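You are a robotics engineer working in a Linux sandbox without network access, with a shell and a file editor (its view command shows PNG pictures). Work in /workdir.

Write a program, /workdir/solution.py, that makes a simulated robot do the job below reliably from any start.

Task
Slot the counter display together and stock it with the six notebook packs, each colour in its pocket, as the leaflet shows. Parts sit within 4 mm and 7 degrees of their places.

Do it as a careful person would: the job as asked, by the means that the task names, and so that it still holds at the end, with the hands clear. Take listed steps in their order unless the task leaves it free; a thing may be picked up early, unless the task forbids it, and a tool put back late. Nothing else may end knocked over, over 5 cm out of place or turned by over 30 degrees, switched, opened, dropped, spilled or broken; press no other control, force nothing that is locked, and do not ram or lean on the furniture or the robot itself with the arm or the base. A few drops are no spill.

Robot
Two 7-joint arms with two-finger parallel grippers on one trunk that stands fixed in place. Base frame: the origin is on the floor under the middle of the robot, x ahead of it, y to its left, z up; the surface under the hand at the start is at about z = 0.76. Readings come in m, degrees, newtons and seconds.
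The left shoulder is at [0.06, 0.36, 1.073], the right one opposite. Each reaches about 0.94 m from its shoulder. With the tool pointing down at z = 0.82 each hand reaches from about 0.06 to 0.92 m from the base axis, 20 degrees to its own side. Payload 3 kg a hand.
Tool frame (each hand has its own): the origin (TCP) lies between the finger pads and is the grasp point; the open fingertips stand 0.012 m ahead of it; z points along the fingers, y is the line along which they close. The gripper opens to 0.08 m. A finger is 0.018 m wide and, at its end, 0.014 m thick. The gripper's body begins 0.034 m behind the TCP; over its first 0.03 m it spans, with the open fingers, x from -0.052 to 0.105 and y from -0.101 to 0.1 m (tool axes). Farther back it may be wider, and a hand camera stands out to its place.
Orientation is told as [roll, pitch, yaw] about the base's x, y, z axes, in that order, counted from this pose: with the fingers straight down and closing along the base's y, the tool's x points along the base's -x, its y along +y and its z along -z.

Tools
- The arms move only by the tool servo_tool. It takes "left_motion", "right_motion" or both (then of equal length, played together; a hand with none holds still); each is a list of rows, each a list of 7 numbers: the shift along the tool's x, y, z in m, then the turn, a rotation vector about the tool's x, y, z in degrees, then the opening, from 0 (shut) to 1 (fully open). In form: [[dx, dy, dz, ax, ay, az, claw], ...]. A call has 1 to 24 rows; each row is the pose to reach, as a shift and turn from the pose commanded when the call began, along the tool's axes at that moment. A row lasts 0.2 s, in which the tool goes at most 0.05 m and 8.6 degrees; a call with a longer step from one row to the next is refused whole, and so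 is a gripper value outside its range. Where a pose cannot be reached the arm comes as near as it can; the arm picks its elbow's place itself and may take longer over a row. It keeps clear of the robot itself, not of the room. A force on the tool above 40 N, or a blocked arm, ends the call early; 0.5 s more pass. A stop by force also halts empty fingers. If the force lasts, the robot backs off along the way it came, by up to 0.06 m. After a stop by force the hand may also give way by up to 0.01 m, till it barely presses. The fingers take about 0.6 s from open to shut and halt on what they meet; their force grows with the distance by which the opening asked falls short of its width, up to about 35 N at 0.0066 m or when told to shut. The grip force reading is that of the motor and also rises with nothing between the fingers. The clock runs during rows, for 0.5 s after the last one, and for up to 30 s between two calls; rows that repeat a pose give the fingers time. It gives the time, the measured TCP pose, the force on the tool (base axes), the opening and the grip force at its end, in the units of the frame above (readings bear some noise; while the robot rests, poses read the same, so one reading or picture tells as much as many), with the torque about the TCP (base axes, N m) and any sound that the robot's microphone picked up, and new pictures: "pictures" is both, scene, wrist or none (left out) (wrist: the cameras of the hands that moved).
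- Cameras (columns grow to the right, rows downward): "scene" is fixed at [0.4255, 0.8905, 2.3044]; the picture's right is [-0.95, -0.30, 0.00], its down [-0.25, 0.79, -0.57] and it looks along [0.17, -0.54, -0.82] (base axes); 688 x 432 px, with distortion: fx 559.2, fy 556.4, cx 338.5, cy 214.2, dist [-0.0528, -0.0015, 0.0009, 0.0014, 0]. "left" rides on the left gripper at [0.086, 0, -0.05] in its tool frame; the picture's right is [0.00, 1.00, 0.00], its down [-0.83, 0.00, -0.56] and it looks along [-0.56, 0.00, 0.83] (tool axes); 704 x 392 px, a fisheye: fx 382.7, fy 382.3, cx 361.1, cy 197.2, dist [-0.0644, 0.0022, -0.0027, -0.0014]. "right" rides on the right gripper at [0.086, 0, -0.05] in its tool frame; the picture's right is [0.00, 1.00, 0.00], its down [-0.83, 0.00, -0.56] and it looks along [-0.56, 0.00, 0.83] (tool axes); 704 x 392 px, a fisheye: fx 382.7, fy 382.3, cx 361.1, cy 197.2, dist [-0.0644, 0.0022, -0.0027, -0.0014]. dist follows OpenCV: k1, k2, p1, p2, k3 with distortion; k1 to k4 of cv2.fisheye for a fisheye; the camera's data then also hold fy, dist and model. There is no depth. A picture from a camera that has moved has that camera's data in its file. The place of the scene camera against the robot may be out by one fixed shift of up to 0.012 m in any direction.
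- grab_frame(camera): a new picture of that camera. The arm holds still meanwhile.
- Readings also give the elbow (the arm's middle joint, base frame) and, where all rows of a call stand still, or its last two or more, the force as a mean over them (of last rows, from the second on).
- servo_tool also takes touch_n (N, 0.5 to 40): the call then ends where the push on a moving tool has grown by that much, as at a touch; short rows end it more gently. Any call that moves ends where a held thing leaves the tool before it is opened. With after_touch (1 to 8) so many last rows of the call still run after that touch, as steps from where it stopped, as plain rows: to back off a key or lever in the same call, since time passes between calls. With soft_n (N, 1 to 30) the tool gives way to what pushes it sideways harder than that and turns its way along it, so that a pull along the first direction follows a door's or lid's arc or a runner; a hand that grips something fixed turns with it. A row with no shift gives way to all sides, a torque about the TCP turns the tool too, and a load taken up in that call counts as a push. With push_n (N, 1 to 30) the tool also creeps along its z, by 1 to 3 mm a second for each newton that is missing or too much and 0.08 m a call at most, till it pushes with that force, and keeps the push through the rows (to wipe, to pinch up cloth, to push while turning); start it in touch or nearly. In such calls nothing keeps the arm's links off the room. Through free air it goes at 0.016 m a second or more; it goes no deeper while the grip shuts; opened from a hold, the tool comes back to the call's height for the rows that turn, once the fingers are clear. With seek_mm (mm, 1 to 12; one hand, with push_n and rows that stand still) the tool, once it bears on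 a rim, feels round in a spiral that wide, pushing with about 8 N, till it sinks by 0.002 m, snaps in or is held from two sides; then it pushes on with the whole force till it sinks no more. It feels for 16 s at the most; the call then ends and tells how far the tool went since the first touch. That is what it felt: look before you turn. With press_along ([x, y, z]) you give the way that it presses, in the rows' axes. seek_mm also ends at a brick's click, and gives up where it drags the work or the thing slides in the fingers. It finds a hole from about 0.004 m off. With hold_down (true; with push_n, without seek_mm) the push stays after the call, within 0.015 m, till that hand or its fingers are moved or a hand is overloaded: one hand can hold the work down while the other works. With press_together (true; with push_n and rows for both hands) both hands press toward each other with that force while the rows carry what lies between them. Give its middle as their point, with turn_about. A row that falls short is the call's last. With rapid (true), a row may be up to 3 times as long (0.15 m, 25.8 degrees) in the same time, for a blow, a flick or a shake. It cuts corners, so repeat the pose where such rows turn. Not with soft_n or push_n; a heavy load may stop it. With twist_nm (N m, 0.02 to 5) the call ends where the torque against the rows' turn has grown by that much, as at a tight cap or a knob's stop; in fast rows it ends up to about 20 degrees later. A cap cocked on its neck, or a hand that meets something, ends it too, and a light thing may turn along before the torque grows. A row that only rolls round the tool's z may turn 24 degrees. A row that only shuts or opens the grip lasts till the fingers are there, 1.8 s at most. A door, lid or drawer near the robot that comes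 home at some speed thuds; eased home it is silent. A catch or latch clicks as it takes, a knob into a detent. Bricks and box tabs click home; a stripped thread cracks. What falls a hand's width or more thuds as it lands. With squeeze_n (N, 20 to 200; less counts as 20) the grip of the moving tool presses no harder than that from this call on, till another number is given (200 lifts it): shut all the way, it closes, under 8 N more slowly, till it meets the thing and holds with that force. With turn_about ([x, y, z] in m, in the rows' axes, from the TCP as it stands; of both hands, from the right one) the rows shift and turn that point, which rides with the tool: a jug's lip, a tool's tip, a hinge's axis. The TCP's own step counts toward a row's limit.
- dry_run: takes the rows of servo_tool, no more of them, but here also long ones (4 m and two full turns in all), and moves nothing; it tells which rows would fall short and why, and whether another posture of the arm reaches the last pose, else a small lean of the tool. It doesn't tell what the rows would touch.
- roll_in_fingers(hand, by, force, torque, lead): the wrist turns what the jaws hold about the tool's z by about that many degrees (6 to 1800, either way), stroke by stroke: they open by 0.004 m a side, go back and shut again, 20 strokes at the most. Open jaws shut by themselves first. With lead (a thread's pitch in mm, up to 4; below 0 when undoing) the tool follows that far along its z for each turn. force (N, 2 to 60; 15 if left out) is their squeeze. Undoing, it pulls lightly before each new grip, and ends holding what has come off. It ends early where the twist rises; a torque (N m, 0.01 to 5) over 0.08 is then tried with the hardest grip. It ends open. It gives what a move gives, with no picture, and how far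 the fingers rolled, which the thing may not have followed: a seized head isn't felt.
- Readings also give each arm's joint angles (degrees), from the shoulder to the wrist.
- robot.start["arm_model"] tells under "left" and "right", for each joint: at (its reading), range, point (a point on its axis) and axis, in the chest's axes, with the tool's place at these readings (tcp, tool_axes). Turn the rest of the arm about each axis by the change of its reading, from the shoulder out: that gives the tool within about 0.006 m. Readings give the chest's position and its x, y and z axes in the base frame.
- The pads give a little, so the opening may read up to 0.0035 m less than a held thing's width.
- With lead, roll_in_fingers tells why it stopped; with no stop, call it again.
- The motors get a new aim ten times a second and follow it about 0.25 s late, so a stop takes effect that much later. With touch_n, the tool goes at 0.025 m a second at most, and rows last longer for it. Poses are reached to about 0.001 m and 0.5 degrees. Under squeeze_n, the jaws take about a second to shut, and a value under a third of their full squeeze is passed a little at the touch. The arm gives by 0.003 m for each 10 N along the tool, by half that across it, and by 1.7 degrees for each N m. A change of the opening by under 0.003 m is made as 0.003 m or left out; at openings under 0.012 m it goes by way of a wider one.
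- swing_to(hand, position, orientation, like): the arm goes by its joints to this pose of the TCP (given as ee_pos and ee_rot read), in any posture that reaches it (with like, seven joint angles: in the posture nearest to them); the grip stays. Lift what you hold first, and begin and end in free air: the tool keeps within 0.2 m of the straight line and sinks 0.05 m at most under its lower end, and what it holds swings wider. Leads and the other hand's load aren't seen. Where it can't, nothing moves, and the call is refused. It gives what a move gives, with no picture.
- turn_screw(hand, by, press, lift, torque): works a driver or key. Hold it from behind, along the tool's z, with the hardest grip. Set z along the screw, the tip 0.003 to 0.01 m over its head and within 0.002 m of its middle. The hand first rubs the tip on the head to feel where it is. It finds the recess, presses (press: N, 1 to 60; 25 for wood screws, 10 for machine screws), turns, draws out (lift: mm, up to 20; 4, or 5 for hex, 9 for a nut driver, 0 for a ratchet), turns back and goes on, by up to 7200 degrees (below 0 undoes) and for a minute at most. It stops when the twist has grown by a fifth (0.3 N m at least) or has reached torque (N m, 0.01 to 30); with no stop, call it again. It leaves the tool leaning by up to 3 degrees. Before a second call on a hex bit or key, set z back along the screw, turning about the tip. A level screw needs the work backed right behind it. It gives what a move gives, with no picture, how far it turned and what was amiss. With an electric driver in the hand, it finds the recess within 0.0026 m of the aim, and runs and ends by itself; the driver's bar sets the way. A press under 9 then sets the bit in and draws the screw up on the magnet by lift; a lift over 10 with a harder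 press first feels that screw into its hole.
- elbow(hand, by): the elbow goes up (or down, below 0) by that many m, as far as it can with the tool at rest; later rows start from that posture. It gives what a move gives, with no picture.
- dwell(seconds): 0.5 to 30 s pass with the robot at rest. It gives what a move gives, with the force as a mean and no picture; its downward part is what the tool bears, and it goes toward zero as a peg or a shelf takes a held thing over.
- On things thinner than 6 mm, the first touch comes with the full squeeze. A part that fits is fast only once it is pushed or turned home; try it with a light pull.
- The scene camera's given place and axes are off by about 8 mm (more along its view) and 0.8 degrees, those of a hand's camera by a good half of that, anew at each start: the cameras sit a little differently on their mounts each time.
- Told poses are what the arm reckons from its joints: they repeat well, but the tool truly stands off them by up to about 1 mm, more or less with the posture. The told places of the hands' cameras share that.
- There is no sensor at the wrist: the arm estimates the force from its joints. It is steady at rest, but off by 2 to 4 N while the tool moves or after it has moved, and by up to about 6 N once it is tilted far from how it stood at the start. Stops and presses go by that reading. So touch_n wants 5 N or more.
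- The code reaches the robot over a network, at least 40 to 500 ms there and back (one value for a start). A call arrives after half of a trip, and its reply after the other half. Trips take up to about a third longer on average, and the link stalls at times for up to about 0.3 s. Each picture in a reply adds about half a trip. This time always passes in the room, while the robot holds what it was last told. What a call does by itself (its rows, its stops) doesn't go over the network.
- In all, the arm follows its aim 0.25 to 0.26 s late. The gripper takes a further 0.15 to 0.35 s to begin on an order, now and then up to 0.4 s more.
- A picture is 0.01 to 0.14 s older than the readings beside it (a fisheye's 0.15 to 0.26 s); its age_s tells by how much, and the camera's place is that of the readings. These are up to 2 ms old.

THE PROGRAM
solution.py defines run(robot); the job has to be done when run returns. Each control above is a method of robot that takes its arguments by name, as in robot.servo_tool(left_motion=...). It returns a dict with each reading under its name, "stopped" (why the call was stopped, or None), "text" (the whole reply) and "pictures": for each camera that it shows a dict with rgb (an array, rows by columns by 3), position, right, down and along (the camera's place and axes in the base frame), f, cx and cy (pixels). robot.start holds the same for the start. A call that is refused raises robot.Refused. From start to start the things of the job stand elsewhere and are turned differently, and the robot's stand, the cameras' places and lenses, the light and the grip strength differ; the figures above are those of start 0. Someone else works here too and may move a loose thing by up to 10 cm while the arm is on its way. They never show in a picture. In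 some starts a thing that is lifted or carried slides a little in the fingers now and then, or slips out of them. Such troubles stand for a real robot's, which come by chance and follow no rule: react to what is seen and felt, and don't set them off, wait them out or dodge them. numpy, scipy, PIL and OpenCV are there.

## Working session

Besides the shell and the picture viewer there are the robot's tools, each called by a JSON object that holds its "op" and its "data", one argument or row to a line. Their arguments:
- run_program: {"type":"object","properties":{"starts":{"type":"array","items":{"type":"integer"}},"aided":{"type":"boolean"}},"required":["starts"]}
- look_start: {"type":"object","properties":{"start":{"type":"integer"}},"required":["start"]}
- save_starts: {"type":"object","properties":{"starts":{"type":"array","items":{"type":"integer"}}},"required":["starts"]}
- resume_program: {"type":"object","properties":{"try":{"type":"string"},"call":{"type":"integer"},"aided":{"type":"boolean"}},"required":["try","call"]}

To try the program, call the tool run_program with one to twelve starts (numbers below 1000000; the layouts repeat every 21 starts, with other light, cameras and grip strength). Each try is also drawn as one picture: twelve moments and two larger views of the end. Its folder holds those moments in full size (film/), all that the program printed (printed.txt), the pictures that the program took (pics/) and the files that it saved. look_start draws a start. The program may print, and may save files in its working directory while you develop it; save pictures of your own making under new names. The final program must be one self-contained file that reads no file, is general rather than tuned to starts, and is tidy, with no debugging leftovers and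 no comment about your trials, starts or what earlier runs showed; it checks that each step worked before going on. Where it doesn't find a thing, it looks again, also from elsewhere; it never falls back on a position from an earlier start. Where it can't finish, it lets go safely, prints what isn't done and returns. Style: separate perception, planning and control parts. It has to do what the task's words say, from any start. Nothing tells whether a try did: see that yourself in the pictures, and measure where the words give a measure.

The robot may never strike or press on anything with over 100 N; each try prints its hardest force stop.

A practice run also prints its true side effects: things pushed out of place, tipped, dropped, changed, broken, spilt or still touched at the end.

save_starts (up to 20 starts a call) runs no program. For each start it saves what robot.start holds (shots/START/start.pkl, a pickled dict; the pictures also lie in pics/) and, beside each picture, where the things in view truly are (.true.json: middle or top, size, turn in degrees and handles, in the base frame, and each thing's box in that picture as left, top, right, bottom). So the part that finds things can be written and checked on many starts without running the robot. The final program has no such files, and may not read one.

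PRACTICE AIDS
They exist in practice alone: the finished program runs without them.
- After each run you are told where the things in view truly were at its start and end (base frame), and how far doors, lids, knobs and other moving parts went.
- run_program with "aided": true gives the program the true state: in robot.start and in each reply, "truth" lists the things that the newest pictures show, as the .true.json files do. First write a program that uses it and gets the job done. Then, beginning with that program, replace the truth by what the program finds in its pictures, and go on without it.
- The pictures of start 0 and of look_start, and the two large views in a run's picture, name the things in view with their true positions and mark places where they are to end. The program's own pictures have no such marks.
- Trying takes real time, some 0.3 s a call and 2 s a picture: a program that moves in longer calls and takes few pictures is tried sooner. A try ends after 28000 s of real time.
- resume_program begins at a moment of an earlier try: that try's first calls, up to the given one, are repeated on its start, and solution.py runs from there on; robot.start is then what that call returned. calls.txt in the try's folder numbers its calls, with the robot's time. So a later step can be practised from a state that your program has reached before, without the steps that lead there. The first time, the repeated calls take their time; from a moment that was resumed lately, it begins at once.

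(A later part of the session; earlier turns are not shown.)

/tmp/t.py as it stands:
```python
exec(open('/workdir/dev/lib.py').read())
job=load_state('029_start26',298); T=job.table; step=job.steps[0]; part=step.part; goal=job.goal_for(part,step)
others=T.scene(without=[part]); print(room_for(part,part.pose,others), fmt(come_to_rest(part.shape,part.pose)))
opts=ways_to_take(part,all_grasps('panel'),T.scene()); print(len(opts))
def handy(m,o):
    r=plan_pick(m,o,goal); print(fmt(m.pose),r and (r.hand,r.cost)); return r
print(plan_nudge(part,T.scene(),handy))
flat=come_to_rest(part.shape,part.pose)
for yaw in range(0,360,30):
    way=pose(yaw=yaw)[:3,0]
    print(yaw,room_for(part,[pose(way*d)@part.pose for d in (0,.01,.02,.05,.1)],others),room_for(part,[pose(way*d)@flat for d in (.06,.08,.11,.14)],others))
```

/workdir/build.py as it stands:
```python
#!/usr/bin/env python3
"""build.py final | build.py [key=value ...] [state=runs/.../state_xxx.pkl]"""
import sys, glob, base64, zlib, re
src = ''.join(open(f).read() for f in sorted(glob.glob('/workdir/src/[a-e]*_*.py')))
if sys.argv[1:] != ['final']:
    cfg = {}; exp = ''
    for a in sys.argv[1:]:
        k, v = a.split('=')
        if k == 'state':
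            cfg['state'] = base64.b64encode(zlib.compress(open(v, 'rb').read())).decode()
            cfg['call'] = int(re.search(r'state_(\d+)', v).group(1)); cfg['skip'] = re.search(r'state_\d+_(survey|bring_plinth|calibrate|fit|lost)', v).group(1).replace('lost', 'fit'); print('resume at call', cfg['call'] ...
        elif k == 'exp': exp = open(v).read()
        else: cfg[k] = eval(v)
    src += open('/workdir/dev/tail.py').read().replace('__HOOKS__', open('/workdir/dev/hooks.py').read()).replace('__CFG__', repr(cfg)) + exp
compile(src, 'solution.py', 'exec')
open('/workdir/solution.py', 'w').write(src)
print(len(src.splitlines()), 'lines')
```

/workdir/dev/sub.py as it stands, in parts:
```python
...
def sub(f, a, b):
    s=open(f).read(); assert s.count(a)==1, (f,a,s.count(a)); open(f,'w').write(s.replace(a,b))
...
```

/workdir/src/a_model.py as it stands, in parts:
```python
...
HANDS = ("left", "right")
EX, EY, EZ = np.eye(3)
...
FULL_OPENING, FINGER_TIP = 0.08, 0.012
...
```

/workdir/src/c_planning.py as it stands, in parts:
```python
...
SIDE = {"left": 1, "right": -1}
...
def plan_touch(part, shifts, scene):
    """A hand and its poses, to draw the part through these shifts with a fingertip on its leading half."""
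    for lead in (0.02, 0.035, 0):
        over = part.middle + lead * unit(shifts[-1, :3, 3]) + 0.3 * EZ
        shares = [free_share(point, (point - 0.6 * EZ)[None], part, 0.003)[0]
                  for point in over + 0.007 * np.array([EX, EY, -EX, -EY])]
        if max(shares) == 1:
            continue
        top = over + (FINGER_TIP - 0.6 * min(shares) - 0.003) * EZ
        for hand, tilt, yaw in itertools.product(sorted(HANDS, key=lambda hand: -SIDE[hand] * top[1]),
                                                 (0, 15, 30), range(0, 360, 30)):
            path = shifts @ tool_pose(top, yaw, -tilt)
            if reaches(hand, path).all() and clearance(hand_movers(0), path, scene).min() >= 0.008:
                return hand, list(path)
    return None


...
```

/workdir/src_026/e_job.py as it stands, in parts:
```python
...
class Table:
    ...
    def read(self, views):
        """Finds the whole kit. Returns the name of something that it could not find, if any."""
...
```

```bash
cd /workdir && wc -l src/*.py && cat src/e_job.py
```

```text
   435 src/a_model.py
   447 src/b_perception.py
   251 src/bb_search.py
   204 src/bc_table.py
   682 src/c_planning.py
   138 src/d_control.py
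   752 src/e_job.py
  2909 total


# ======================================================================================
# JOB
# ======================================================================================

REST = {hand: tool_pose((0.38, 0.57 * SIDE[hand], 1.06)) for hand in HANDS}
SURVEYS = (
    (("left", (0.4, 0.22, 1.12), 0, 0), ("left", (0.6, 0.25, 1.12), 0, 0),
     ("right", (0.4, -0.2, 1.12), 0, 0), ("right", (0.62, -0.2, 1.13), -25, 0),
     ("right", (0.74, -0.4, 1.13), 10, -10)),
    (("left", (0.42, 0.45, 1.15), -50, 0), ("left", (0.66, 0.3, 1.15), -90, 0),
     ("left", (0.42, 0.15, 1.15), 30, 0), ("right", (0.42, -0.15, 1.15), -30, 0),
     ("right", (0.45, -0.5, 1.15), 40, 0), ("right", (0.72, -0.2, 1.15), -40, -10)),
)
ATTEMPTS = 7
OFFSETS = np.array([(0, 0, 0), (0, -0.001, 0), (0.001, 0.0005, 0), (-0.001, 0.0005, 0)])     # of the tries at a place
SEATED = 0.007                                  # a part this near to its floor is past all narrows


class Handling:
    """Moves the hands among the things on the table: looks, takes, hands over and puts down."""

    def __init__(self, robot):
        self.arms, self.table = Arms(robot), Table()
        self.held = {}                  # hand: the grasp that it has made

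    # ---- Moving and looking

    def view(self, hand):
        arms = self.arms
        return View(arms.picture(hand), hand, self.table.mounts[hand],
                    {h: arms.tool(h) for h in HANDS}, {h: arms.opening(h) for h in HANDS})

    def movers(self, hand):
        return hand_movers(self.arms.opening(hand), self.held.get(hand))

    def hand_at(self, hand):
        """The hand and its load, where they are now."""
        bodies = self.movers(hand)
        move_bodies(bodies, self.arms.aim[hand])
        return bodies

    def loaded_hand(self, hand):
        return self.hand_at(hand) if hand in self.held else []

    def go(self, hand, goal, make_way=True):
        """Takes a hand and its load along a free route; an idle hand in the way goes to rest first."""
        other = OTHER[hand]
        path, room = route(hand, self.arms.aim[hand], goal, self.movers(hand), self.table.scene() + self.loaded_hand(other))
        if room < -0.002:
            raise Trouble(f"there is no free way for the {hand} hand")
        if make_way and other not in self.held:
            if clearance(self.movers(hand), path, self.hand_at(other), 0.08).min() < 0.065:
                self.rest(other)
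        self.arms.travel(hand, path)

    def rest(self, hand, afresh=False):
        with suppress(FellShort):
            self.go(hand, REST[hand], make_way=False)
        if afresh or self.arms.wound_up(hand):
            self.arms.unwind(hand, REST[hand])

    def lower(self, hand, distance, newtons=8.0, narrows=()):
        """Goes down that far, gently at first, at last and past the narrows, which are given as depths.
        Returns how much of the way is left."""
        start = self.arms.tool(hand)[2, 3]
        self.arms.probe(hand, np.outer(cautious_steps(distance, [0.003, *narrows, distance - 0.003]), -EZ), newtons)
        return distance - (start - self.arms.tool(hand)[2, 3])

    def look_from(self, hand, tool):
        self.arms.set_opening(hand, FULL_OPENING)
        with suppress(FellShort):
            self.go(hand, tool)
        return self.view(hand)

    def lookout(self, hand, target, bearings, **options):
        """Where an empty hand can see the target from. Its bearings count toward the other side."""
        return plan_lookout(hand, target, [-SIDE[hand] * bearing for bearing in bearings],
                            self.table.scene(), self.loaded_hand(OTHER[hand]), **options)

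    def look_at(self, hand, target, bearings, **options):
        tool = self.lookout(hand, target, bearings, **options)
        if tool is None:
            raise Trouble(f"the {hand} hand finds no place to look from")
        return self.look_from(hand, tool)

    def look_round(self, target):
        """Views of the table round the target, from high up and from one side after another."""
        near = "left" if target[1] > 0 else "right"
        for hand, bearing in ((near, 130), (near, 65), (near, 0), (OTHER[near], 50), (OTHER[near], 105), (near, -55)):
            tool = self.lookout(hand, np.array([*target[:2], TABLE_Z + 0.03]), (bearing, bearing - 20, bearing + 20),
                                distances=(0.38, 0.44, 0.5), slants=((65, 0), (52, 0)))
            if tool is not None and hand not in self.held:
                if OTHER[hand] not in self.held:
                    self.rest(OTHER[hand])
                yield self.look_from(hand, tool)

    def survey(self):
        views = []
        for hand in HANDS:
            self.arms.straight(hand, raised(self.arms.aim[hand], 1.12 - self.arms.aim[hand][2, 3]))
        for stations in SURVEYS:
            for hand in HANDS:
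                self.arms.straight(OTHER[hand], raised(REST[OTHER[hand]], 0.06), 0.045)
                for _, position, yaw, pitch in (station for station in stations if station[0] == hand):
                    self.arms.straight(hand, tool_pose(position, yaw, pitch), 0.045)
                    views.append(self.view(hand))
            missing = self.table.read(views)
            if missing is None:
                return
        raise Trouble(f"the {missing} was not found")

    def locate(self, body, views, span=0.012):
        """Makes sure of the place of the body and its group from these views, or else from further ones."""
        group = self.table.group_of(body)
        if self.table.confirm(views, group, span, [body for hand in self.held for body in self.hand_at(hand)[2:]]):
            return
        if group in self.table.loose:
            self.search_for(body)
            return
        views = []
        for view in self.look_round(group[0].middle):
            views.append(view)
            if self.table.find_again(views, group):
                return
        raise Trouble(f"the {group[0].name} is lost")

    def search_for(self, part):
        """Looks for a part that is not where it was: round that place first, then farther off."""
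        self.table.lose(part)
        views = []
        for shift in ((0, 0, 0), (-0.12, 0.14, 0), (-0.12, -0.14, 0), (0.16, 0, 0)):
            target, views = part.middle + shift, views[:2]
            for count, view in enumerate(self.look_round(target), 1):
                views.append(view)
                if count == 4 and self.table.find_lost(views, part, target):
                    return
            if len(views) > 1 and self.table.find_lost(views, part, target):
                return
        raise Trouble(f"the {part.name} is lost")

    # ---- Taking and putting down

    def take(self, plan, name):
        """Grips a part. The plan gives the grasp, with its part, for things as they stand now."""
        for _ in range(6):
            grasp = plan()
            if grasp is None:
                raise Trouble(f"the {name} cannot be gripped where it is")
            hand, part, tool = grasp.hand, grasp.part, grasp.part.pose @ grasp.grip
            views = [self.look_from(hand, within_reach(hand, backed_off(tool, STAND_OFF)))]
            stand_off = self.arms.aim[hand]
            self.locate(part, views)
            distance, angle = gap_between(tool, part.pose @ grasp.grip)
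            if distance > 0.008 or angle > 5 or self.arms.aim[hand] is not stand_off:
                continue
            if part in self.table.racked and not self.table.measure_racked(views, part):
                self.search_for(part)
            elif ways_to_take(part, [grasp], self.table.scene(), least=0.0) and self.close_on(grasp):
                return hand
        raise Trouble(f"the {name} could not be gripped")

    def close_on(self, grasp):
        """Goes in from the stand-off and grips. Fingers that take a thin part by its edges first
        feel for what it lies on."""
        arms, hand, part, tool = self.arms, grasp.hand, grasp.part, grasp.part.pose @ grasp.grip
        part.snags.append(grasp.first_grip)
        arms.set_opening(hand, grasp.gape)
        arms.straight(hand, backed_off(tool, grasp.depth + WAY_IN), 0.015)
        if not arms.probe(hand, np.outer(cautious_steps(grasp.depth + WAY_IN, [WAY_IN]), tool[:3, 2])):
            arms.settle(hand, tool, np.zeros(3), 0.0006)
            if grasp.depth < PLATE and arms.probe(hand, np.outer(np.arange(1, 6) * 0.001, tool[:3, 2]), 6):
                arms.straight(hand, backed_off(arms.aim[hand], 0.0004))
            asked, squeeze = hold_for(part, grasp)
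            arms.set_opening(hand, asked, squeeze)
            if max(asked + 0.002, grasp.width - 0.003) < arms.opening(hand) < grasp.width + 0.003:
                self.held[hand] = grasp
                arms.gripping.add(hand)
                part.snags.pop()
                return True
            arms.set_opening(hand, grasp.gape)
        arms.straight(hand, within_reach(hand, backed_off(tool, STAND_OFF)), 0.015)
        return False

    def lift_out(self, hand):
        """A part that leans is wedged in its rack, and so it is set upright first."""
        arms, part = self.arms, self.held[hand].part
        part.homes.append(part.pose)
        self.table.remove(part)
        tool = within_reach(hand, stood_up(part.pose) @ inverse(part.pose) @ arms.aim[hand])
        part.pose = stood_up(part.pose)
        lifted = within_reach(hand, pose(way_out(part, tool, self.movers(hand), self.table.scene())) @ tool)
        arms.travel(hand, leg(hand, arms.aim[hand], tool, 0.003, 1.2) + [tool] + leg(hand, tool, lifted, 0.008))

    def let_go(self, hand):
        hold = self.held.pop(hand)
        self.arms.gripping.discard(hand)
        self.arms.set_opening(hand, hold.gape)
        with suppress(FellShort):
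            self.arms.straight(hand, within_reach(hand, backed_off(self.arms.aim[hand], hold.depth + 0.018)), 0.012)

    def hand_over(self, giver, goal):
        """The other hand takes the part over, with a grasp that suits the goal or leads to one that does."""
        hold, taker = self.held[giver], OTHER[giver]
        part = hold.part
        takers, scene = [grasp for grasp, _ in goal.ways(all_grasps(part.kind))], self.table.scene()
        meeting = next(itertools.chain(meetings(hold, takers, scene), relays(hold, takers, scene)), None)
        if meeting is None:
            raise Trouble(f"the {part.name} cannot be handed over")
        grasp, place = meeting
        self.rest(taker)
        self.go(giver, place @ hold.grip)
        for _ in range(3):
            part.pose = self.arms.tool(giver) @ inverse(hold.flat_grip)
            views = [self.look_from(taker, backed_off(part.pose @ grasp.grip, STAND_OFF)), self.view(giver)]
            before = part.pose
            if not self.table.measure_offered(views, part, self.arms.tool(giver)):
                raise Trouble(f"the {part.name} is not to be seen in the fingers")
            hold.grip = inverse(part.pose) @ self.arms.tool(giver)
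            if gap_between(before @ grasp.grip, part.pose @ grasp.grip)[0] < 0.008 and self.close_on(grasp):
                self.let_go(giver)
                self.rest(giver)
                return
        raise Trouble(f"the {part.name} could not be handed over")

    def pick(self, part, goal):
        """Gets the part into a hand in a way that suits the goal. Returns that hand and the part's pose there."""
        table = self.table
        for _ in range(5):
            if not self.held:
                if [part] in table.loose and plan_pick(part, table.scene(), goal) is None:
                    self.nudge(part, lambda moved, others: plan_pick(moved, others, goal))
                self.lift_out(self.take(lambda: plan_pick(part, table.scene(), goal), part.name))
            (hand, hold), = self.held.items()
            for _, place in goal.ways([hold], least=0.0):
                return hand, place
            stops = (place for stop in plan_stops(part, goal, table.scene()) for _, place in stop.ways([hold], least=0.0))
            place = next(stops, None)
            if place is None:
                self.hand_over(hand, goal)
            else:
                self.put_down(hand, place)
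        raise Trouble(f"the {part.name} is held the wrong way")

    def put_down(self, hand, place):
        hold = self.held[hand]
        self.go(hand, raised(place @ hold.grip, 0.035))
        self.lower(hand, 0.037)
        hold.part.pose = max((place @ turn for turn in turns_of(hold.part)), key=lambda turned: turned[2, 2].round(2))
        self.table.loose.append([hold.part])
        self.let_go(hand)

    def put_aside(self, hand):
        """Puts what the hand holds on a free spot of the table, the way up that it is held."""
        hold = self.held[hand]
        held = self.arms.aim[hand] @ inverse(hold.grip)
        place = plan_aside(hold, held, self.table.scene())
        if place is None:
            raise Trouble(f"there is no room to put the {hold.part.name} down")
        self.put_down(hand, place)

    def free_hands(self):
        """After a step that went wrong: notes what has left the fingers, and takes empty hands into free air."""
        arms, table = self.arms, self.table
        for hand, hold in list(self.held.items()):
            if hold.part in table.scene():
                self.let_go(hand)
            elif not arms.holds(hand):
                del self.held[hand]
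                arms.gripping.discard(hand)
                if not self.held:
                    hold.part.pose = arms.tool(hand) @ inverse(hold.grip)
                    table.lose(hold.part)
        for hand in HANDS:
            if hand not in self.held:
                with suppress(FellShort):
                    for tool in (backed_off(arms.aim[hand], 0.04), raised(backed_off(arms.aim[hand], 0.04), 0.03)):
                        if tool[2, 3] < REST[hand][2, 3] + 0.1:
                            arms.straight(hand, within_reach(hand, tool), 0.015)

    # ---- Sliding things over the table

    def overlook(self, body):
        """A view of the whole of a thing on the table, from the nearer hand."""
        return self.look_at("left" if body.middle[1] > 0 else "right", body.middle, (25, 50, 0, 75),
                            distances=(0.3, 0.35, 0.4, 0.46), slants=((62, 0), (50, 0)))

    def hover(self, tools):
        """Brings shut hands over these poses. Two hands need their plain postures to come close together."""
        for hand in HANDS:
            if hand not in tools or len(tools) > 1:
                self.rest(hand, afresh=hand in tools)
        for hand, tool in tools.items():
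            self.arms.set_opening(hand, 0)
            self.go(hand, raised(tool, 0.05), make_way=False)

    def rise_and_see(self, hands, body, place):
< truncated lines 307-473 >
... part, step, scene=None):
        return plan_grasp(part, scene or self.table.scene(), self.goal_for(part, step))

    def choose(self, step):
        """The handiest part for the step; of the panels, the foremost."""
        parts = [part for part in self.table.scene(without=self.table.display) if part.name == step.name]
        return min(parts, key=lambda part: (part.kind != "panel" and cost_of(self.grasp_for(part, step)), part.middle[0]))

    def make_handy(self, step):
        """Makes room round a part that has no plain grasp, or draws its rack nearer. The near post
        is the handle of the stand, and so it waits till the far one is in reach."""
        table, part = self.table, step.part
        group = table.group_of(part)
        if group in table.loose:
            if plan_pick(part, table.scene(), self.goal_for(part, step)) is None:
                self.clear_away([Body("reach", pose(part.middle), Shape().block(0.2, 0.2, 0.1, -0.1))])
            return
        for wanted in group[1:] if part.kind == "post" else [part]:
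            if self.grasp_for(wanted, step) is None:
                grasp = self.grasp_for(wanted, step, [*table.display, *table.racked])
                if grasp is None:
                    self.pull_rack(group)
                else:
                    self.clear_away(hand_bodies(wanted.pose @ grasp.grip, FULL_OPENING))

    def height_over(self, hand, place):
        """How high the held part is over that place on the plinth."""
        return (self.arms.tool(hand) - self.table.display[0].pose @ place @ self.held[hand].grip)[2, 3]

    def carry_over(self, hand, place, lift):
        return self.table.display[0].pose @ raised(place, lift) @ self.held[hand].grip

    def measure_hold(self, hand, watcher):
        """Measures how the part sits in the fingers and where the display stands, from the holding
        hand's view and the other's. Returns these views."""
        hold, views, tool = self.held[hand], [self.view(hand), watcher], self.arms.tool(hand)
        hold.part.pose = tool @ inverse(hold.flat_grip)
        self.locate(self.table.display[0], views, 0.004)
        if not self.table.measure_held(views, hold.part, tool):
            raise Trouble(f"the {hold.part.name} is not to be seen in the fingers")
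        hold.grip = inverse(hold.part.pose) @ tool
        return views

    def align(self, hand, place, lift):
        """Brings the held part that high over its place, till the pictures show it there."""
        part = self.held[hand].part
        foot = np.outer((-0.5, 0.5), part.shape.size * EX)
        for _ in range(3):
            views = self.measure_hold(hand, self.view(OTHER[hand]))
            goal = self.table.display[0].pose @ raised(place, lift)
            if part.kind == "header":
                goal = over_slots(goal, self.table.measure_posts(views))
            miss = np.abs(apply(goal, foot) - apply(part.pose, foot))[:, :2].max()
            self.arms.settle(hand, goal @ self.held[hand].grip, apply(inverse(self.held[hand].grip), foot[1]))
            if miss < 0.0012:
                return

    def insert(self, hand, place):
        """Brings the held part into its place, as far down as the fingers have room. Returns how
        far it has yet to slide."""
        table, hold = self.table, self.held[hand]
        part, plinth = hold.part, table.display[0]
        entering = entering_pose(part.kind, place, hand)
        low = lift_for([Body(part.kind, np.eye(4))], plinth.pose @ entering, table.display, 0.004)
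        low += 0.003 * (part.kind == "post")
        high = low + 0.04
        self.go(hand, self.carry_over(hand, entering, high))
        bearings = {"panel": (70, 55, 85), "post": (100, 115, 85)}.get(part.kind, (45, 30, 60))
        watcher = self.look_at(OTHER[hand], apply(plinth.pose @ entering, (0, 0, low + 0.02)), bearings)
        for attempt, offset in enumerate(OFFSETS):
            self.measure_hold(hand, self.view(OTHER[hand]) if attempt else watcher)
            self.arms.straight(hand, self.carry_over(hand, entering, max(low, self.height_over(hand, entering))))
            descent = leg(hand, self.arms.aim[hand], self.carry_over(hand, entering, low), 0.0033)
            if self.arms.follow({hand: descent}, touch_n=8):
                if part.kind == "post":
                    self.note_length(hand, entering)
            else:
                self.align(hand, pose(offset) @ entering, low)
                drop = max(lift_for(hand_movers(opening), self.carry_over(hand, place, 0), table.display, 0.0015)
                           for opening in (hold.width, hold.gape))
                if drop > POCKETED.get(part.kind, 0.0) + GUIDED.get(part.kind, 0.004):
                    raise Trouble(f"the {part.name} has slid in the fingers")
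                if part.kind == "panel":
                    self.slot_in(hand, entering, place)
                elif part.kind == "post":
                    self.plug_in(hand, entering, place)
                elif part.kind in POCKETED:
                    self.slide_in(hand, place, drop, offset)
                else:
                    self.work_in(hand, place, drop)
                if part.kind == "header":
                    table.measure_posts([self.view(hand), self.view(OTHER[hand])])
                if self.height_over(hand, place) < max(drop + 0.003, SEATED) and not self.in_way_of(part):
                    return drop
            self.arms.straight(hand, raised(self.arms.aim[hand], high - self.height_over(hand, entering)), 0.01)
            if self.in_way_of(part):
                raise Trouble("a post leans")
        raise Trouble(f"the {part.name} does not go in")

    def work_in(self, hand, place, drop):
        """Lowers the held part into its place. Where it catches, it is wiggled under a light push."""
        part = self.held[hand].part
        for _ in range(4):
            height = self.height_over(hand, place)
            self.lower(hand, height - (drop or -0.0035), 8, [height - NOTCH_ENTRY] * (part.kind in BOARD_HEIGHT))
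            height = self.height_over(hand, place)
            if height < max(drop + 0.003, SEATED):
                return
            self.arms.wiggle(hand, raised(self.table.display[0].pose @ place, height), 0.002)
            if not max(drop + 0.003, SEATED) < self.height_over(hand, place) < height - 0.002:
                return

    def slide_in(self, hand, place, drop, offset):
        """A pocket's back wall is higher than its front: the part keeps off that wall till it is
        past its top, and then goes down close along it."""
        arms = self.arms
        if self.lower(hand, min(0.011, self.height_over(hand, place) - drop)) < 0.002:
            shift = self.table.display[0].pose[:3, :3] @ (0.002 * EY - offset)
            arms.follow({hand: [pose(shift) @ arms.aim[hand]] * 2})
            if self.height_over(hand, place) > drop + 0.001:
                self.work_in(hand, place, drop)

    def slot_in(self, hand, entering, place):
        """A panel's back corner finds the slot first; then its foot follows and is levelled."""
        arms, across = self.arms, self.table.display[0].pose[:3, 0]
        grip, deep = self.held[hand].grip, SLOT_DEPTH - 0.012
        for width in (0, 0.003, 0.0045):
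            if self.height_over(hand, entering) > deep + 0.003:
                if width:
                    sweep = [across * width * share - 0.001 * EZ for share in np.sin(np.linspace(0, 2 * np.pi, 21))]
                    arms.follow({hand: [pose(shift) @ arms.aim[hand] for shift in sweep]})
                self.lower(hand, self.height_over(hand, entering) - deep, 6)
        if self.height_over(hand, entering) <= deep + 0.003:
            level = arms.aim[hand] @ inverse(entering @ grip) @ place @ grip
            arms.follow({hand: leg(hand, arms.aim[hand], level, 0.002, 0.8)})
            self.lower(hand, self.height_over(hand, place) + 0.0035)

    def note_length(self, hand, entering):
        """A leaning post that touches the rim of its hole shows how far it reaches out of the
        fingers. Returns by how much that was misjudged."""
        hold, error = self.held[hand], self.height_over(hand, entering) - (SLOT_DEPTH - 0.0015)
        hold.grip = raised(hold.grip, error)
        return abs(error)

    def plug_in(self, hand, entering, place):
        """A post's lowest corner dips into the hole and is led into that corner of it; then the
        post is set upright and goes down."""
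        arms, way = self.arms, self.table.display[0].pose[:3, :3] @ post_corner(hand)
        if self.lower(hand, self.height_over(hand, entering) - 0.012, 6) > 0.001:
            if self.note_length(hand, entering) > 0.006:
                return
            slope = np.tan(np.radians(POST_LEAN))
            shifts = np.outer(np.linspace(0, POST_INSET + 0.0035, 8), way - slope * EZ) + 0.0003 * EZ
            arms.follow({hand: [pose(shift) @ arms.aim[hand] for shift in shifts]})
            if self.lower(hand, self.height_over(hand, entering) - 0.0125, 6) > 0.0015:
                return
        upright = self.carry_over(hand, place, self.height_over(hand, entering))
        arms.follow({hand: leg(hand, arms.aim[hand], upright, 0.005, 1.2)})
        self.lower(hand, self.height_over(hand, place) + 0.0035)

    def release(self, hand, place, drop):
        """Lets the part go in its place. Where it has a way to slide yet, the fingers guide it."""
        hold = self.held[hand]
        hold.part.pose = self.table.display[0].pose @ place
        self.table.display.append(hold.part)
        if drop:
            self.arms.set_opening(hand, hold.width + 0.003)
        self.let_go(hand)
        self.arms.set_opening(hand, FULL_OPENING)

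    def check(self, step, views):
        """Measures where the step's part has come to stand on the display."""
        self.locate(self.table.display[0], views, 0.004)
        if not (self.table.measure_fitted(views, step.part) and self.table.sits(step.part, step.place)):
            self.table.lose(step.part)
            raise Trouble(f"the {step.name} does not sit in its place")

    def in_way_of(self, part):
        """The steps whose posts lean too much for this part, if it is the header."""
        return [step for step in self.steps if part.kind == "header" and step.name == "post" and leans(step.part)]

    def true_up(self, step):
        """Sets a leaning post upright between the fingers, without gripping it."""
        arms, table, post = self.arms, self.table, step.part
        place = table.display[0].pose @ step.place
        for hand in self.held:
            self.rest(hand)
        grasp = plan_true_up(post, place, table.scene(without=[post]), [hand for hand in HANDS if hand not in self.held])
        if grasp is None:
            raise Trouble("no hand gets at the leaning post")
        hand, tool = grasp.hand, place @ grasp.grip
        self.go(hand, backed_off(tool, STAND_OFF))
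        arms.set_opening(hand, grasp.gape)
        if not arms.probe(hand, np.outer(cautious_steps(STAND_OFF, [STAND_OFF]), tool[:3, 2])):
            for opening in (POST_SIDE + 0.008, POST_SIDE + 0.002, grasp.gape):
                arms.set_opening(hand, opening)
            post.pose = max((place @ turn for turn in turns_of(post)), key=lambda turned: np.sum(turned * post.pose))
        arms.straight(hand, backed_off(tool, STAND_OFF), 0.012)
        self.check(step, [self.look_at(hand, post.middle + 0.05 * EZ, (bearing, bearing - 15, bearing + 15))
                          for bearing in (100, 15)])

    def fit(self, step):
        if [step] != self.steps_left()[:1]:
            return
        if step.part is None:
            step.part = self.choose(step)
        for hand in HANDS:
            if hand in self.held and self.held[hand].part is not step.part:
                self.put_aside(hand)
            if hand not in self.held and self.arms.wound_up(hand):
                self.rest(hand)
        for leaning in self.in_way_of(step.part):
            self.true_up(leaning)
        if self.in_way_of(step.part):
            raise Trouble("a post leans")
        if not self.held:
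            self.make_handy(step)
        hand, place = self.pick(step.part, self.goal_for(step.part, step))
        place = inverse(self.table.display[0].pose) @ place
        self.release(hand, place, self.insert(hand, place))
        self.check(step, [self.view(hand), self.view(OTHER[hand])])

    # ---- The whole job

    def steps_left(self):
        return [step for step in self.steps if step.part not in self.table.display]

    def recover(self, afresh):
        """Brings hands and beliefs back in order after a step that went wrong; afresh, also the postures."""
        table = self.table
        self.free_hands()
        for hand in HANDS:
            if afresh and hand not in self.held:
                self.rest(hand, afresh)
        for hand, hold in list(self.held.items()):
            if hold.part not in [step.part for step in self.steps]:
                self.put_aside(hand)
        for part in list(table.lost):
            steps = [step for step in self.steps_left() if step.name == part.name]
            part.homes += [table.display[0].pose @ step.place for step in steps]
            self.search_for(part)
            for step in steps:
                if table.sits(part, step.place):
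                    for other in steps:
                        other.part = part if other is step else None
                    table.remove(part)
                    table.display.append(part)

    def persist(self, action, *arguments):
        """Does one thing, with fresh attempts where it goes wrong."""
        fell_short = False
        for attempt in range(ATTEMPTS):
            try:
                if attempt:
                    self.recover(fell_short)
                return action(*arguments)
            except Trouble as trouble:
                if attempt == ATTEMPTS - 1:
                    raise
                print(f"Trying again: {trouble}.")
                fell_short = isinstance(trouble, FellShort)

    def work(self):
        for action in (self.survey, self.bring_plinth, self.calibrate):
            self.persist(action)
        while self.steps_left():
            self.persist(self.fit, self.steps_left()[0])
            self.persist(self.return_racks)

    def finish(self):
        """Puts down what is still held, and takes the hands clear."""
        with suppress(Trouble):
            self.free_hands()
        for hand in HANDS:
            with suppress(Trouble):
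                if hand in self.held:
                    self.put_aside(hand)
                self.rest(hand)


def run(robot):
    job = Job(robot)
    try:
        job.work()
        print("The display is built and stocked.")
    except Trouble as trouble:
        print(f"Giving up: {trouble}. Not in place: {', '.join(step.name for step in job.steps_left())}.")
    job.finish()
```

```bash
cd /workdir && python - <<'EOF'
exec(open('dev/sub.py').read())
sub(C,"""        top = over + (FINGER_TIP - 0.6 * min(shares) - 0.003) * EZ
        for hand, tilt, yaw in itertools.product(sorted(HANDS, key=lambda hand: -SIDE[hand] * top[1]),
                                                 (0, 15, 30) * (max(shares) < 1), range(0, 360, 30)):
""","""        if max(shares) == 1:
            continue
        top = over + (FINGER_TIP - 0.6 * min(shares) - 0.003) * EZ
        for hand, tilt, yaw in itertools.product(sorted(HANDS, key=lambda hand: -SIDE[hand] * top[1]),
                                                 (0, 15, 30), range(0, 360, 30)):
""")
EOF
python build.py && time python /tmp/t.py; sed -n 300,480p src/e_job.py
```

```text
3066 lines
[-0.0002] (709.2 -51.3 762.0 | -90.00 0.00 89.20)
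0
(789.2 -52.4 762.0 | -90.00 0.00 89.20) ('right', np.float64(9.344638322799138))
('right', [array([[-1.    ,  0.    ,  0.    ,  0.6527],
       [ 0.    ,  1.    ,  0.    , -0.0505],
       [ 0.    ,  0.    , -1.    ,  0.7953],
       [ 0.    ,  0.    ,  0.    ,  1.    ]]), array([[-1.    ,  0.    ,  0.    ,  0.6607],
       [ 0.    ,  1.    ,  0.    , -0.0507],
       [ 0.    ,  0.    , -1.    ,  0.7953],
       [ 0.    ,  0.    ,  0.    ,  1.    ]]), array([[-1.    ,  0.    ,  0.    ,  0.6687],
       [ 0.    ,  1.    ,  0.    , -0.0508],
       [ 0.    ,  0.    , -1.    ,  0.7953],
       [ 0.    ,  0.    ,  0.    ,  1.    ]]), array([[-1.    ,  0.    ,  0.    ,  0.6767],
       [ 0.    ,  1.    ,  0.    , -0.0509],
       [ 0.    ,  0.    , -1.    ,  0.7953],
       [ 0.    ,  0.    ,  0.    ,  1.    ]]), array([[-1.    ,  0.    ,  0.    ,  0.6847],
       [ 0.    ,  1.    ,  0.    , -0.051 ],
       [ 0.    ,  0.    , -1.    ,  0.7953],
       [ 0.    ,  0.    ,  0.    ,  1.    ]]), array([[-1.    ,  0.    ,  0.    ,  0.6927],
       [ 0.    ,  1.    ,  0.    , -0.0511],
       [ 0.    ,  0.    , -1.    ,  0.7953],
       [ 0.    ,  0.    ,  0.    ,  1.    ]]), array([[-1.    ,  0.    ,  0.    ,  0.7007],
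       [ 0.    ,  1.    ,  0.    , -0.0512],
       [ 0.    ,  0.    , -1.    ,  0.7953],
       [ 0.    ,  0.    ,  0.    ,  1.    ]]), array([[-1.    ,  0.    ,  0.    ,  0.7087],
       [ 0.    ,  1.    ,  0.    , -0.0513],
       [ 0.    ,  0.    , -1.    ,  0.7953],
       [ 0.    ,  0.    ,  0.    ,  1.    ]]), array([[-1.    ,  0.    ,  0.    ,  0.7167],
       [ 0.    ,  1.    ,  0.    , -0.0514],
       [ 0.    ,  0.    , -1.    ,  0.7953],
       [ 0.    ,  0.    ,  0.    ,  1.    ]]), array([[-1.    ,  0.    ,  0.    ,  0.7247],
       [ 0.    ,  1.    ,  0.    , -0.0515],
       [ 0.    ,  0.    , -1.    ,  0.7953],
       [ 0.    ,  0.    ,  0.    ,  1.    ]]), array([[-1.    ,  0.    ,  0.    ,  0.7327],
       [ 0.    ,  1.    ,  0.    , -0.0517],
       [ 0.    ,  0.    , -1.    ,  0.7953],
       [ 0.    ,  0.    ,  0.    ,  1.    ]])])
0 [-0.0002  0.0029  0.0061  0.0155  0.037 ] [-0.004   0.0139  0.0439  0.06  ]
30 [-0.0002  0.0026  0.0054  0.0137  0.0276] [-0.004   0.0045  0.031   0.0574]
60 [-0.0002  0.0015  0.0031  0.0082  0.0165] [-0.004  -0.004  -0.004   0.0079]
90 [-0.0002 -0.0001  0.      0.0003  0.0008] [-0.004 -0.004 -0.004 -0.004]
120 [-0.0002 -0.0017 -0.0031 -0.0076 -0.015 ] [-0.004 -0.004 -0.004 -0.004]
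150 [-0.0002 -0.0029 -0.0055 -0.0135 -0.0266] [-0.004 -0.004 -0.004 -0.004]
180 [-0.0002 -0.0033 -0.0065 -0.0159 -0.0273] [-0.004 -0.004 -0.004 -0.004]
210 [-0.0002 -0.003  -0.0057 -0.014  -0.0273] [-0.004 -0.004 -0.004 -0.004]
240 [-0.0002 -0.0018 -0.0035 -0.0084 -0.0165] [-0.004 -0.004 -0.004 -0.004]
270 [-0.0002 -0.0003 -0.0004 -0.0007 -0.0103] [-0.004 -0.004 -0.004 -0.004]
300 [-0.0002  0.0013  0.0028  0.0073 -0.0112] [-0.004 -0.004 -0.004 -0.004]
330 [-0.0002  0.0025  0.0052  0.0132  0.0265] [-0.004   0.0019  0.0219  0.0079]
        aim, group, start = self.arms.aim, self.table.group_of(body), body.pose
        self.arms.follow({hand: [raised(aim[hand], lift) for lift in (0.01, 0.04, 0.07)] for hand in hands})
        aim.update({hand: self.arms.tool(hand) for hand in hands})
        place_bodies(group, place)
        views = [self.overlook(body)]
        self.table.track(views, group, start)
        self.locate(body, views)

    def drag(self, body, hand, tools, newtons):
        """Draws a thing over the table with shut fingertips on its top."""
        arms = self.arms
        self.hover({hand: tools[0]})
        arms.straight(hand, raised(tools[0], 0.008))
        touched = self.lower(hand, 0.016, 6) > 0.001
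        start = arms.tool(hand)
        if touched:
            arms.draw(hand, [tool[:3, 3] - tools[0][:3, 3] for tool in tools], newtons)
        self.rise_and_see([hand], body, pose((arms.tool(hand) - start)[:3, 3] * (1, 1, 0)) @ body.pose)

    def nudge(self, part, handy):
        """Draws a part to a place where it is handy. Tells whether there was a way to."""
        plan = plan_nudge(part, self.table.scene(), handy)
        if plan is not None:
            self.drag(part, *plan, 6)
        return plan is not None


class Job(Handling):
    """The leaflet's steps, and what has to be made ready for them."""

    def __init__(self, robot):
        super().__init__(robot)
        self.steps = leaflet()
        self.site, self.homes = None, {}

    # ---- Making room

    def frame_at_site(self):
        return [Body("plinth", self.site), *self.table.display[1:],
                *(Body(step.name, self.site @ step.place) for step in self.steps_left()
                  if step.name == "panel" or step.name in BOARD_HEIGHT)]

    def clear_away(self, zone):
        """Sets aside the risers that stand in the zone, or where they could not be gripped later."""
        table, frame, left = self.table, self.frame_at_site(), []

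        def fine(riser, others):
            place = next(step.place for step in self.steps if step.name == riser.kind)
            pocket = Goal(riser, self.site @ place, frame, POCKETED[riser.kind])
            return room_for(riser, riser.pose, zone)[0] >= 0.02 and plan_grasp(riser, others + frame, pocket) is not None

        def goals_for(riser):
            others = table.scene(without=[riser])
            low, high = sorted(rack[0].pose[1, 3] for rack in table.racks[:2])
            spots = table_spots(riser.middle, (low - 0.115, high + 0.25))
            rooms = room_for(riser, spots, [*others, *frame, *zone])
            for margin, (spot, room) in itertools.product((0.05, 0.025), zip(spots, rooms)):
                if room >= margin and fine(Body(riser.kind, spot), others):
                    yield Goal(riser, spot, others)

        for _ in range(12):
            risers = [part for part, in table.loose if "riser" in part.kind and part not in left
                      and not fine(part, table.scene(without=[part, *table.display]))]
            if not risers:
                return
            free = [riser for riser in risers if plan_grasp(riser, table.scene())]
            riser = max(free or risers, key=lambda body: body.middle[2])
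            if not free and riser.pose[2, 2] > 0.99 and self.nudge(riser, functools.partial(plan_grasp, least=0.008)):
                continue
            goals = itertools.tee(itertools.islice(goals_for(riser), 40))
            goal = next(itertools.chain((goal for goal in goals[0] if plan_grasp(riser, table.scene(), goal)), goals[1]), None)
            if goal is not None:
                self.put_down(*self.pick(riser, goal))
            elif room_for(riser, riser.pose, zone)[0] >= 0.005:
                left.append(riser)
            else:
                raise Trouble(f"there is no room for the {riser.name}")
        raise Trouble("the risers could not be set aside")

    def bring_plinth(self):
        """Slides the plinth to where both hands reach all of it, and turns it to face the robot."""
        table, plinth = self.table, self.table.display[0]
        self.site = plan_site(plinth, table.racked)
        for attempt in range(10):
            distance, angle = gap_between(plinth.pose, self.site)
            slack = 1 + attempt // 6
            if distance < slack * SITE_SHIFT and angle < slack * SITE_TURN:
                self.site = plinth.pose
                return
            self.clear_away(swept_by(plinth, self.site))
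            if attempt == 0:
                self.locate(plinth, [self.overlook(plinth)])
            plan = plan_carry(plinth, self.site, table.racked) if distance < 0.09 else None
            if plan is None:
                self.drag_plinth()
            else:
                self.carry_plinth(plan)
        raise Trouble("the plinth could not be brought within reach")

    def drag_plinth(self):
        display = self.table.display
        plan = plan_drag(display[0], self.site, self.table.scene(without=display))
        if plan is None:
            raise Trouble("no hand gets at the plinth")
        self.drag(display[0], *plan, 16)

    def carry_plinth(self, plan):
        """Follows a plan that has room among the risers, or else sets them aside for the given one."""
        arms, plinth = self.arms, self.table.display[0]
        grips, places = plan_carry(plinth, self.site, self.table.scene(without=[plinth])) or plan
        if grips is plan[0]:
            hands = [body for grip in grips.values() for place in places for body in hand_bodies(place @ grip, 0)]
            self.clear_away(swept_by(plinth, self.site) + hands)
        tools = {hand: places[0] @ grip for hand, grip in grips.items()}
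        self.hover(tools)
        down = {hand: [raised(tool, lift) for lift in np.linspace(0.045, 0, 10)] for hand, tool in tools.items()}
        if not arms.follow(down, touch_n=10):
            arms.carry_between([np.eye(4)] * 12)
            arms.carry_between([place @ inverse(places[0]) for place in places])
            apart = unit(arms.tool("left")[:3, 3] - arms.tool("right")[:3, 3])
            arms.follow({hand: [pose(apart * SIDE[hand] * 0.008) @ arms.aim[hand]] * 2 for hand in HANDS})
        self.rise_and_see(HANDS, plinth, places[-1])

    def calibrate(self):
        plinth, views = self.table.display[0], []
        for hand in HANDS:
            for bearing, distance in ((0, 0.24), (85, 0.3), (160, 0.24), (60, 0.2)):
                views.append(self.look_at(hand, plinth.middle, (bearing, bearing - 20, bearing + 20),
                                          distances=distance + np.array([0, 0.04, 0.08, 0.14]), slants=((60, 0),)))
        self.locate(plinth, views)
        if self.table.calibrate(views, [self.table.display]) < 0.75:
            raise Trouble("the cameras do not agree on the plinth")
        self.table.slack = 0.0005

    def fixtures(self, rack):
        """The things round a rack that cannot be set aside."""
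        return [body for group in (self.table.display, *self.table.racks) if group is not rack for body in group]

    def slide_rack(self, rack, place):
        """Slides a rack over the table by one of the parts in it."""
        self.clear_away([Body(rack[0].kind, place)])
        hand = self.take(lambda: plan_handle(rack, place, self.table.scene(without=rack)), rack[0].name)
        motion = place @ inverse(rack[0].pose)
        self.arms.follow({hand: leg(hand, self.arms.aim[hand], motion @ self.arms.aim[hand], 0.005, 2)})
        self.let_go(hand)
        self.rise_and_see([hand], rack[0], place)

    def pull_rack(self, rack):
        place = plan_pull(rack, self.homes.setdefault(rack[0], rack[0].pose), self.fixtures(rack))
        if place is not None:
            self.slide_rack(rack, place)

    def return_racks(self):
        """A rack goes back as soon as its far parts are out."""
        for rack in self.table.racks[:2]:
            home = self.homes.get(rack[0], rack[0].pose)
            if rack[1:] and gap_between(rack[0].pose, home)[0] > 0.03 and all_handy(rack, home, self.fixtures(rack)):
                self.slide_rack(rack, home)

    # ---- Fitting a part

    def goal_for(self, part, step):
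        table = self.table
        return Goal(part, table.display[0].pose @ step.place, table.scene(), POCKETED.get(part.kind, 0.0))

    def grasp_for(self, part, step, scene=None):
        return plan_grasp(part, scene or self.table.scene(), self.goal_for(part, step))

    def choose(self, step):
        """The handiest part for the step; of the panels, the foremost."""
        parts = [part for part in self.table.scene(without=self.table.display) if part.name == step.name]
        return min(parts, key=lambda part: (part.kind != "panel" and cost_of(self.grasp_for(part, step)), part.middle[0]))

    def make_handy(self, step):
        """Makes room round a part that has no plain grasp, or draws its rack nearer. The near post
        is the handle of the stand, and so it waits till the far one is in reach."""
        table, part = self.table, step.part
        group = table.group_of(part)
        if group in table.loose:
            if plan_pick(part, table.scene(), self.goal_for(part, step)) is None:
                self.clear_away([Body("reach", pose(part.middle), Shape().block(0.2, 0.2, 0.1, -0.1))])
real	0m1.331s
user	0m0.911s
sys	0m0.168s
```

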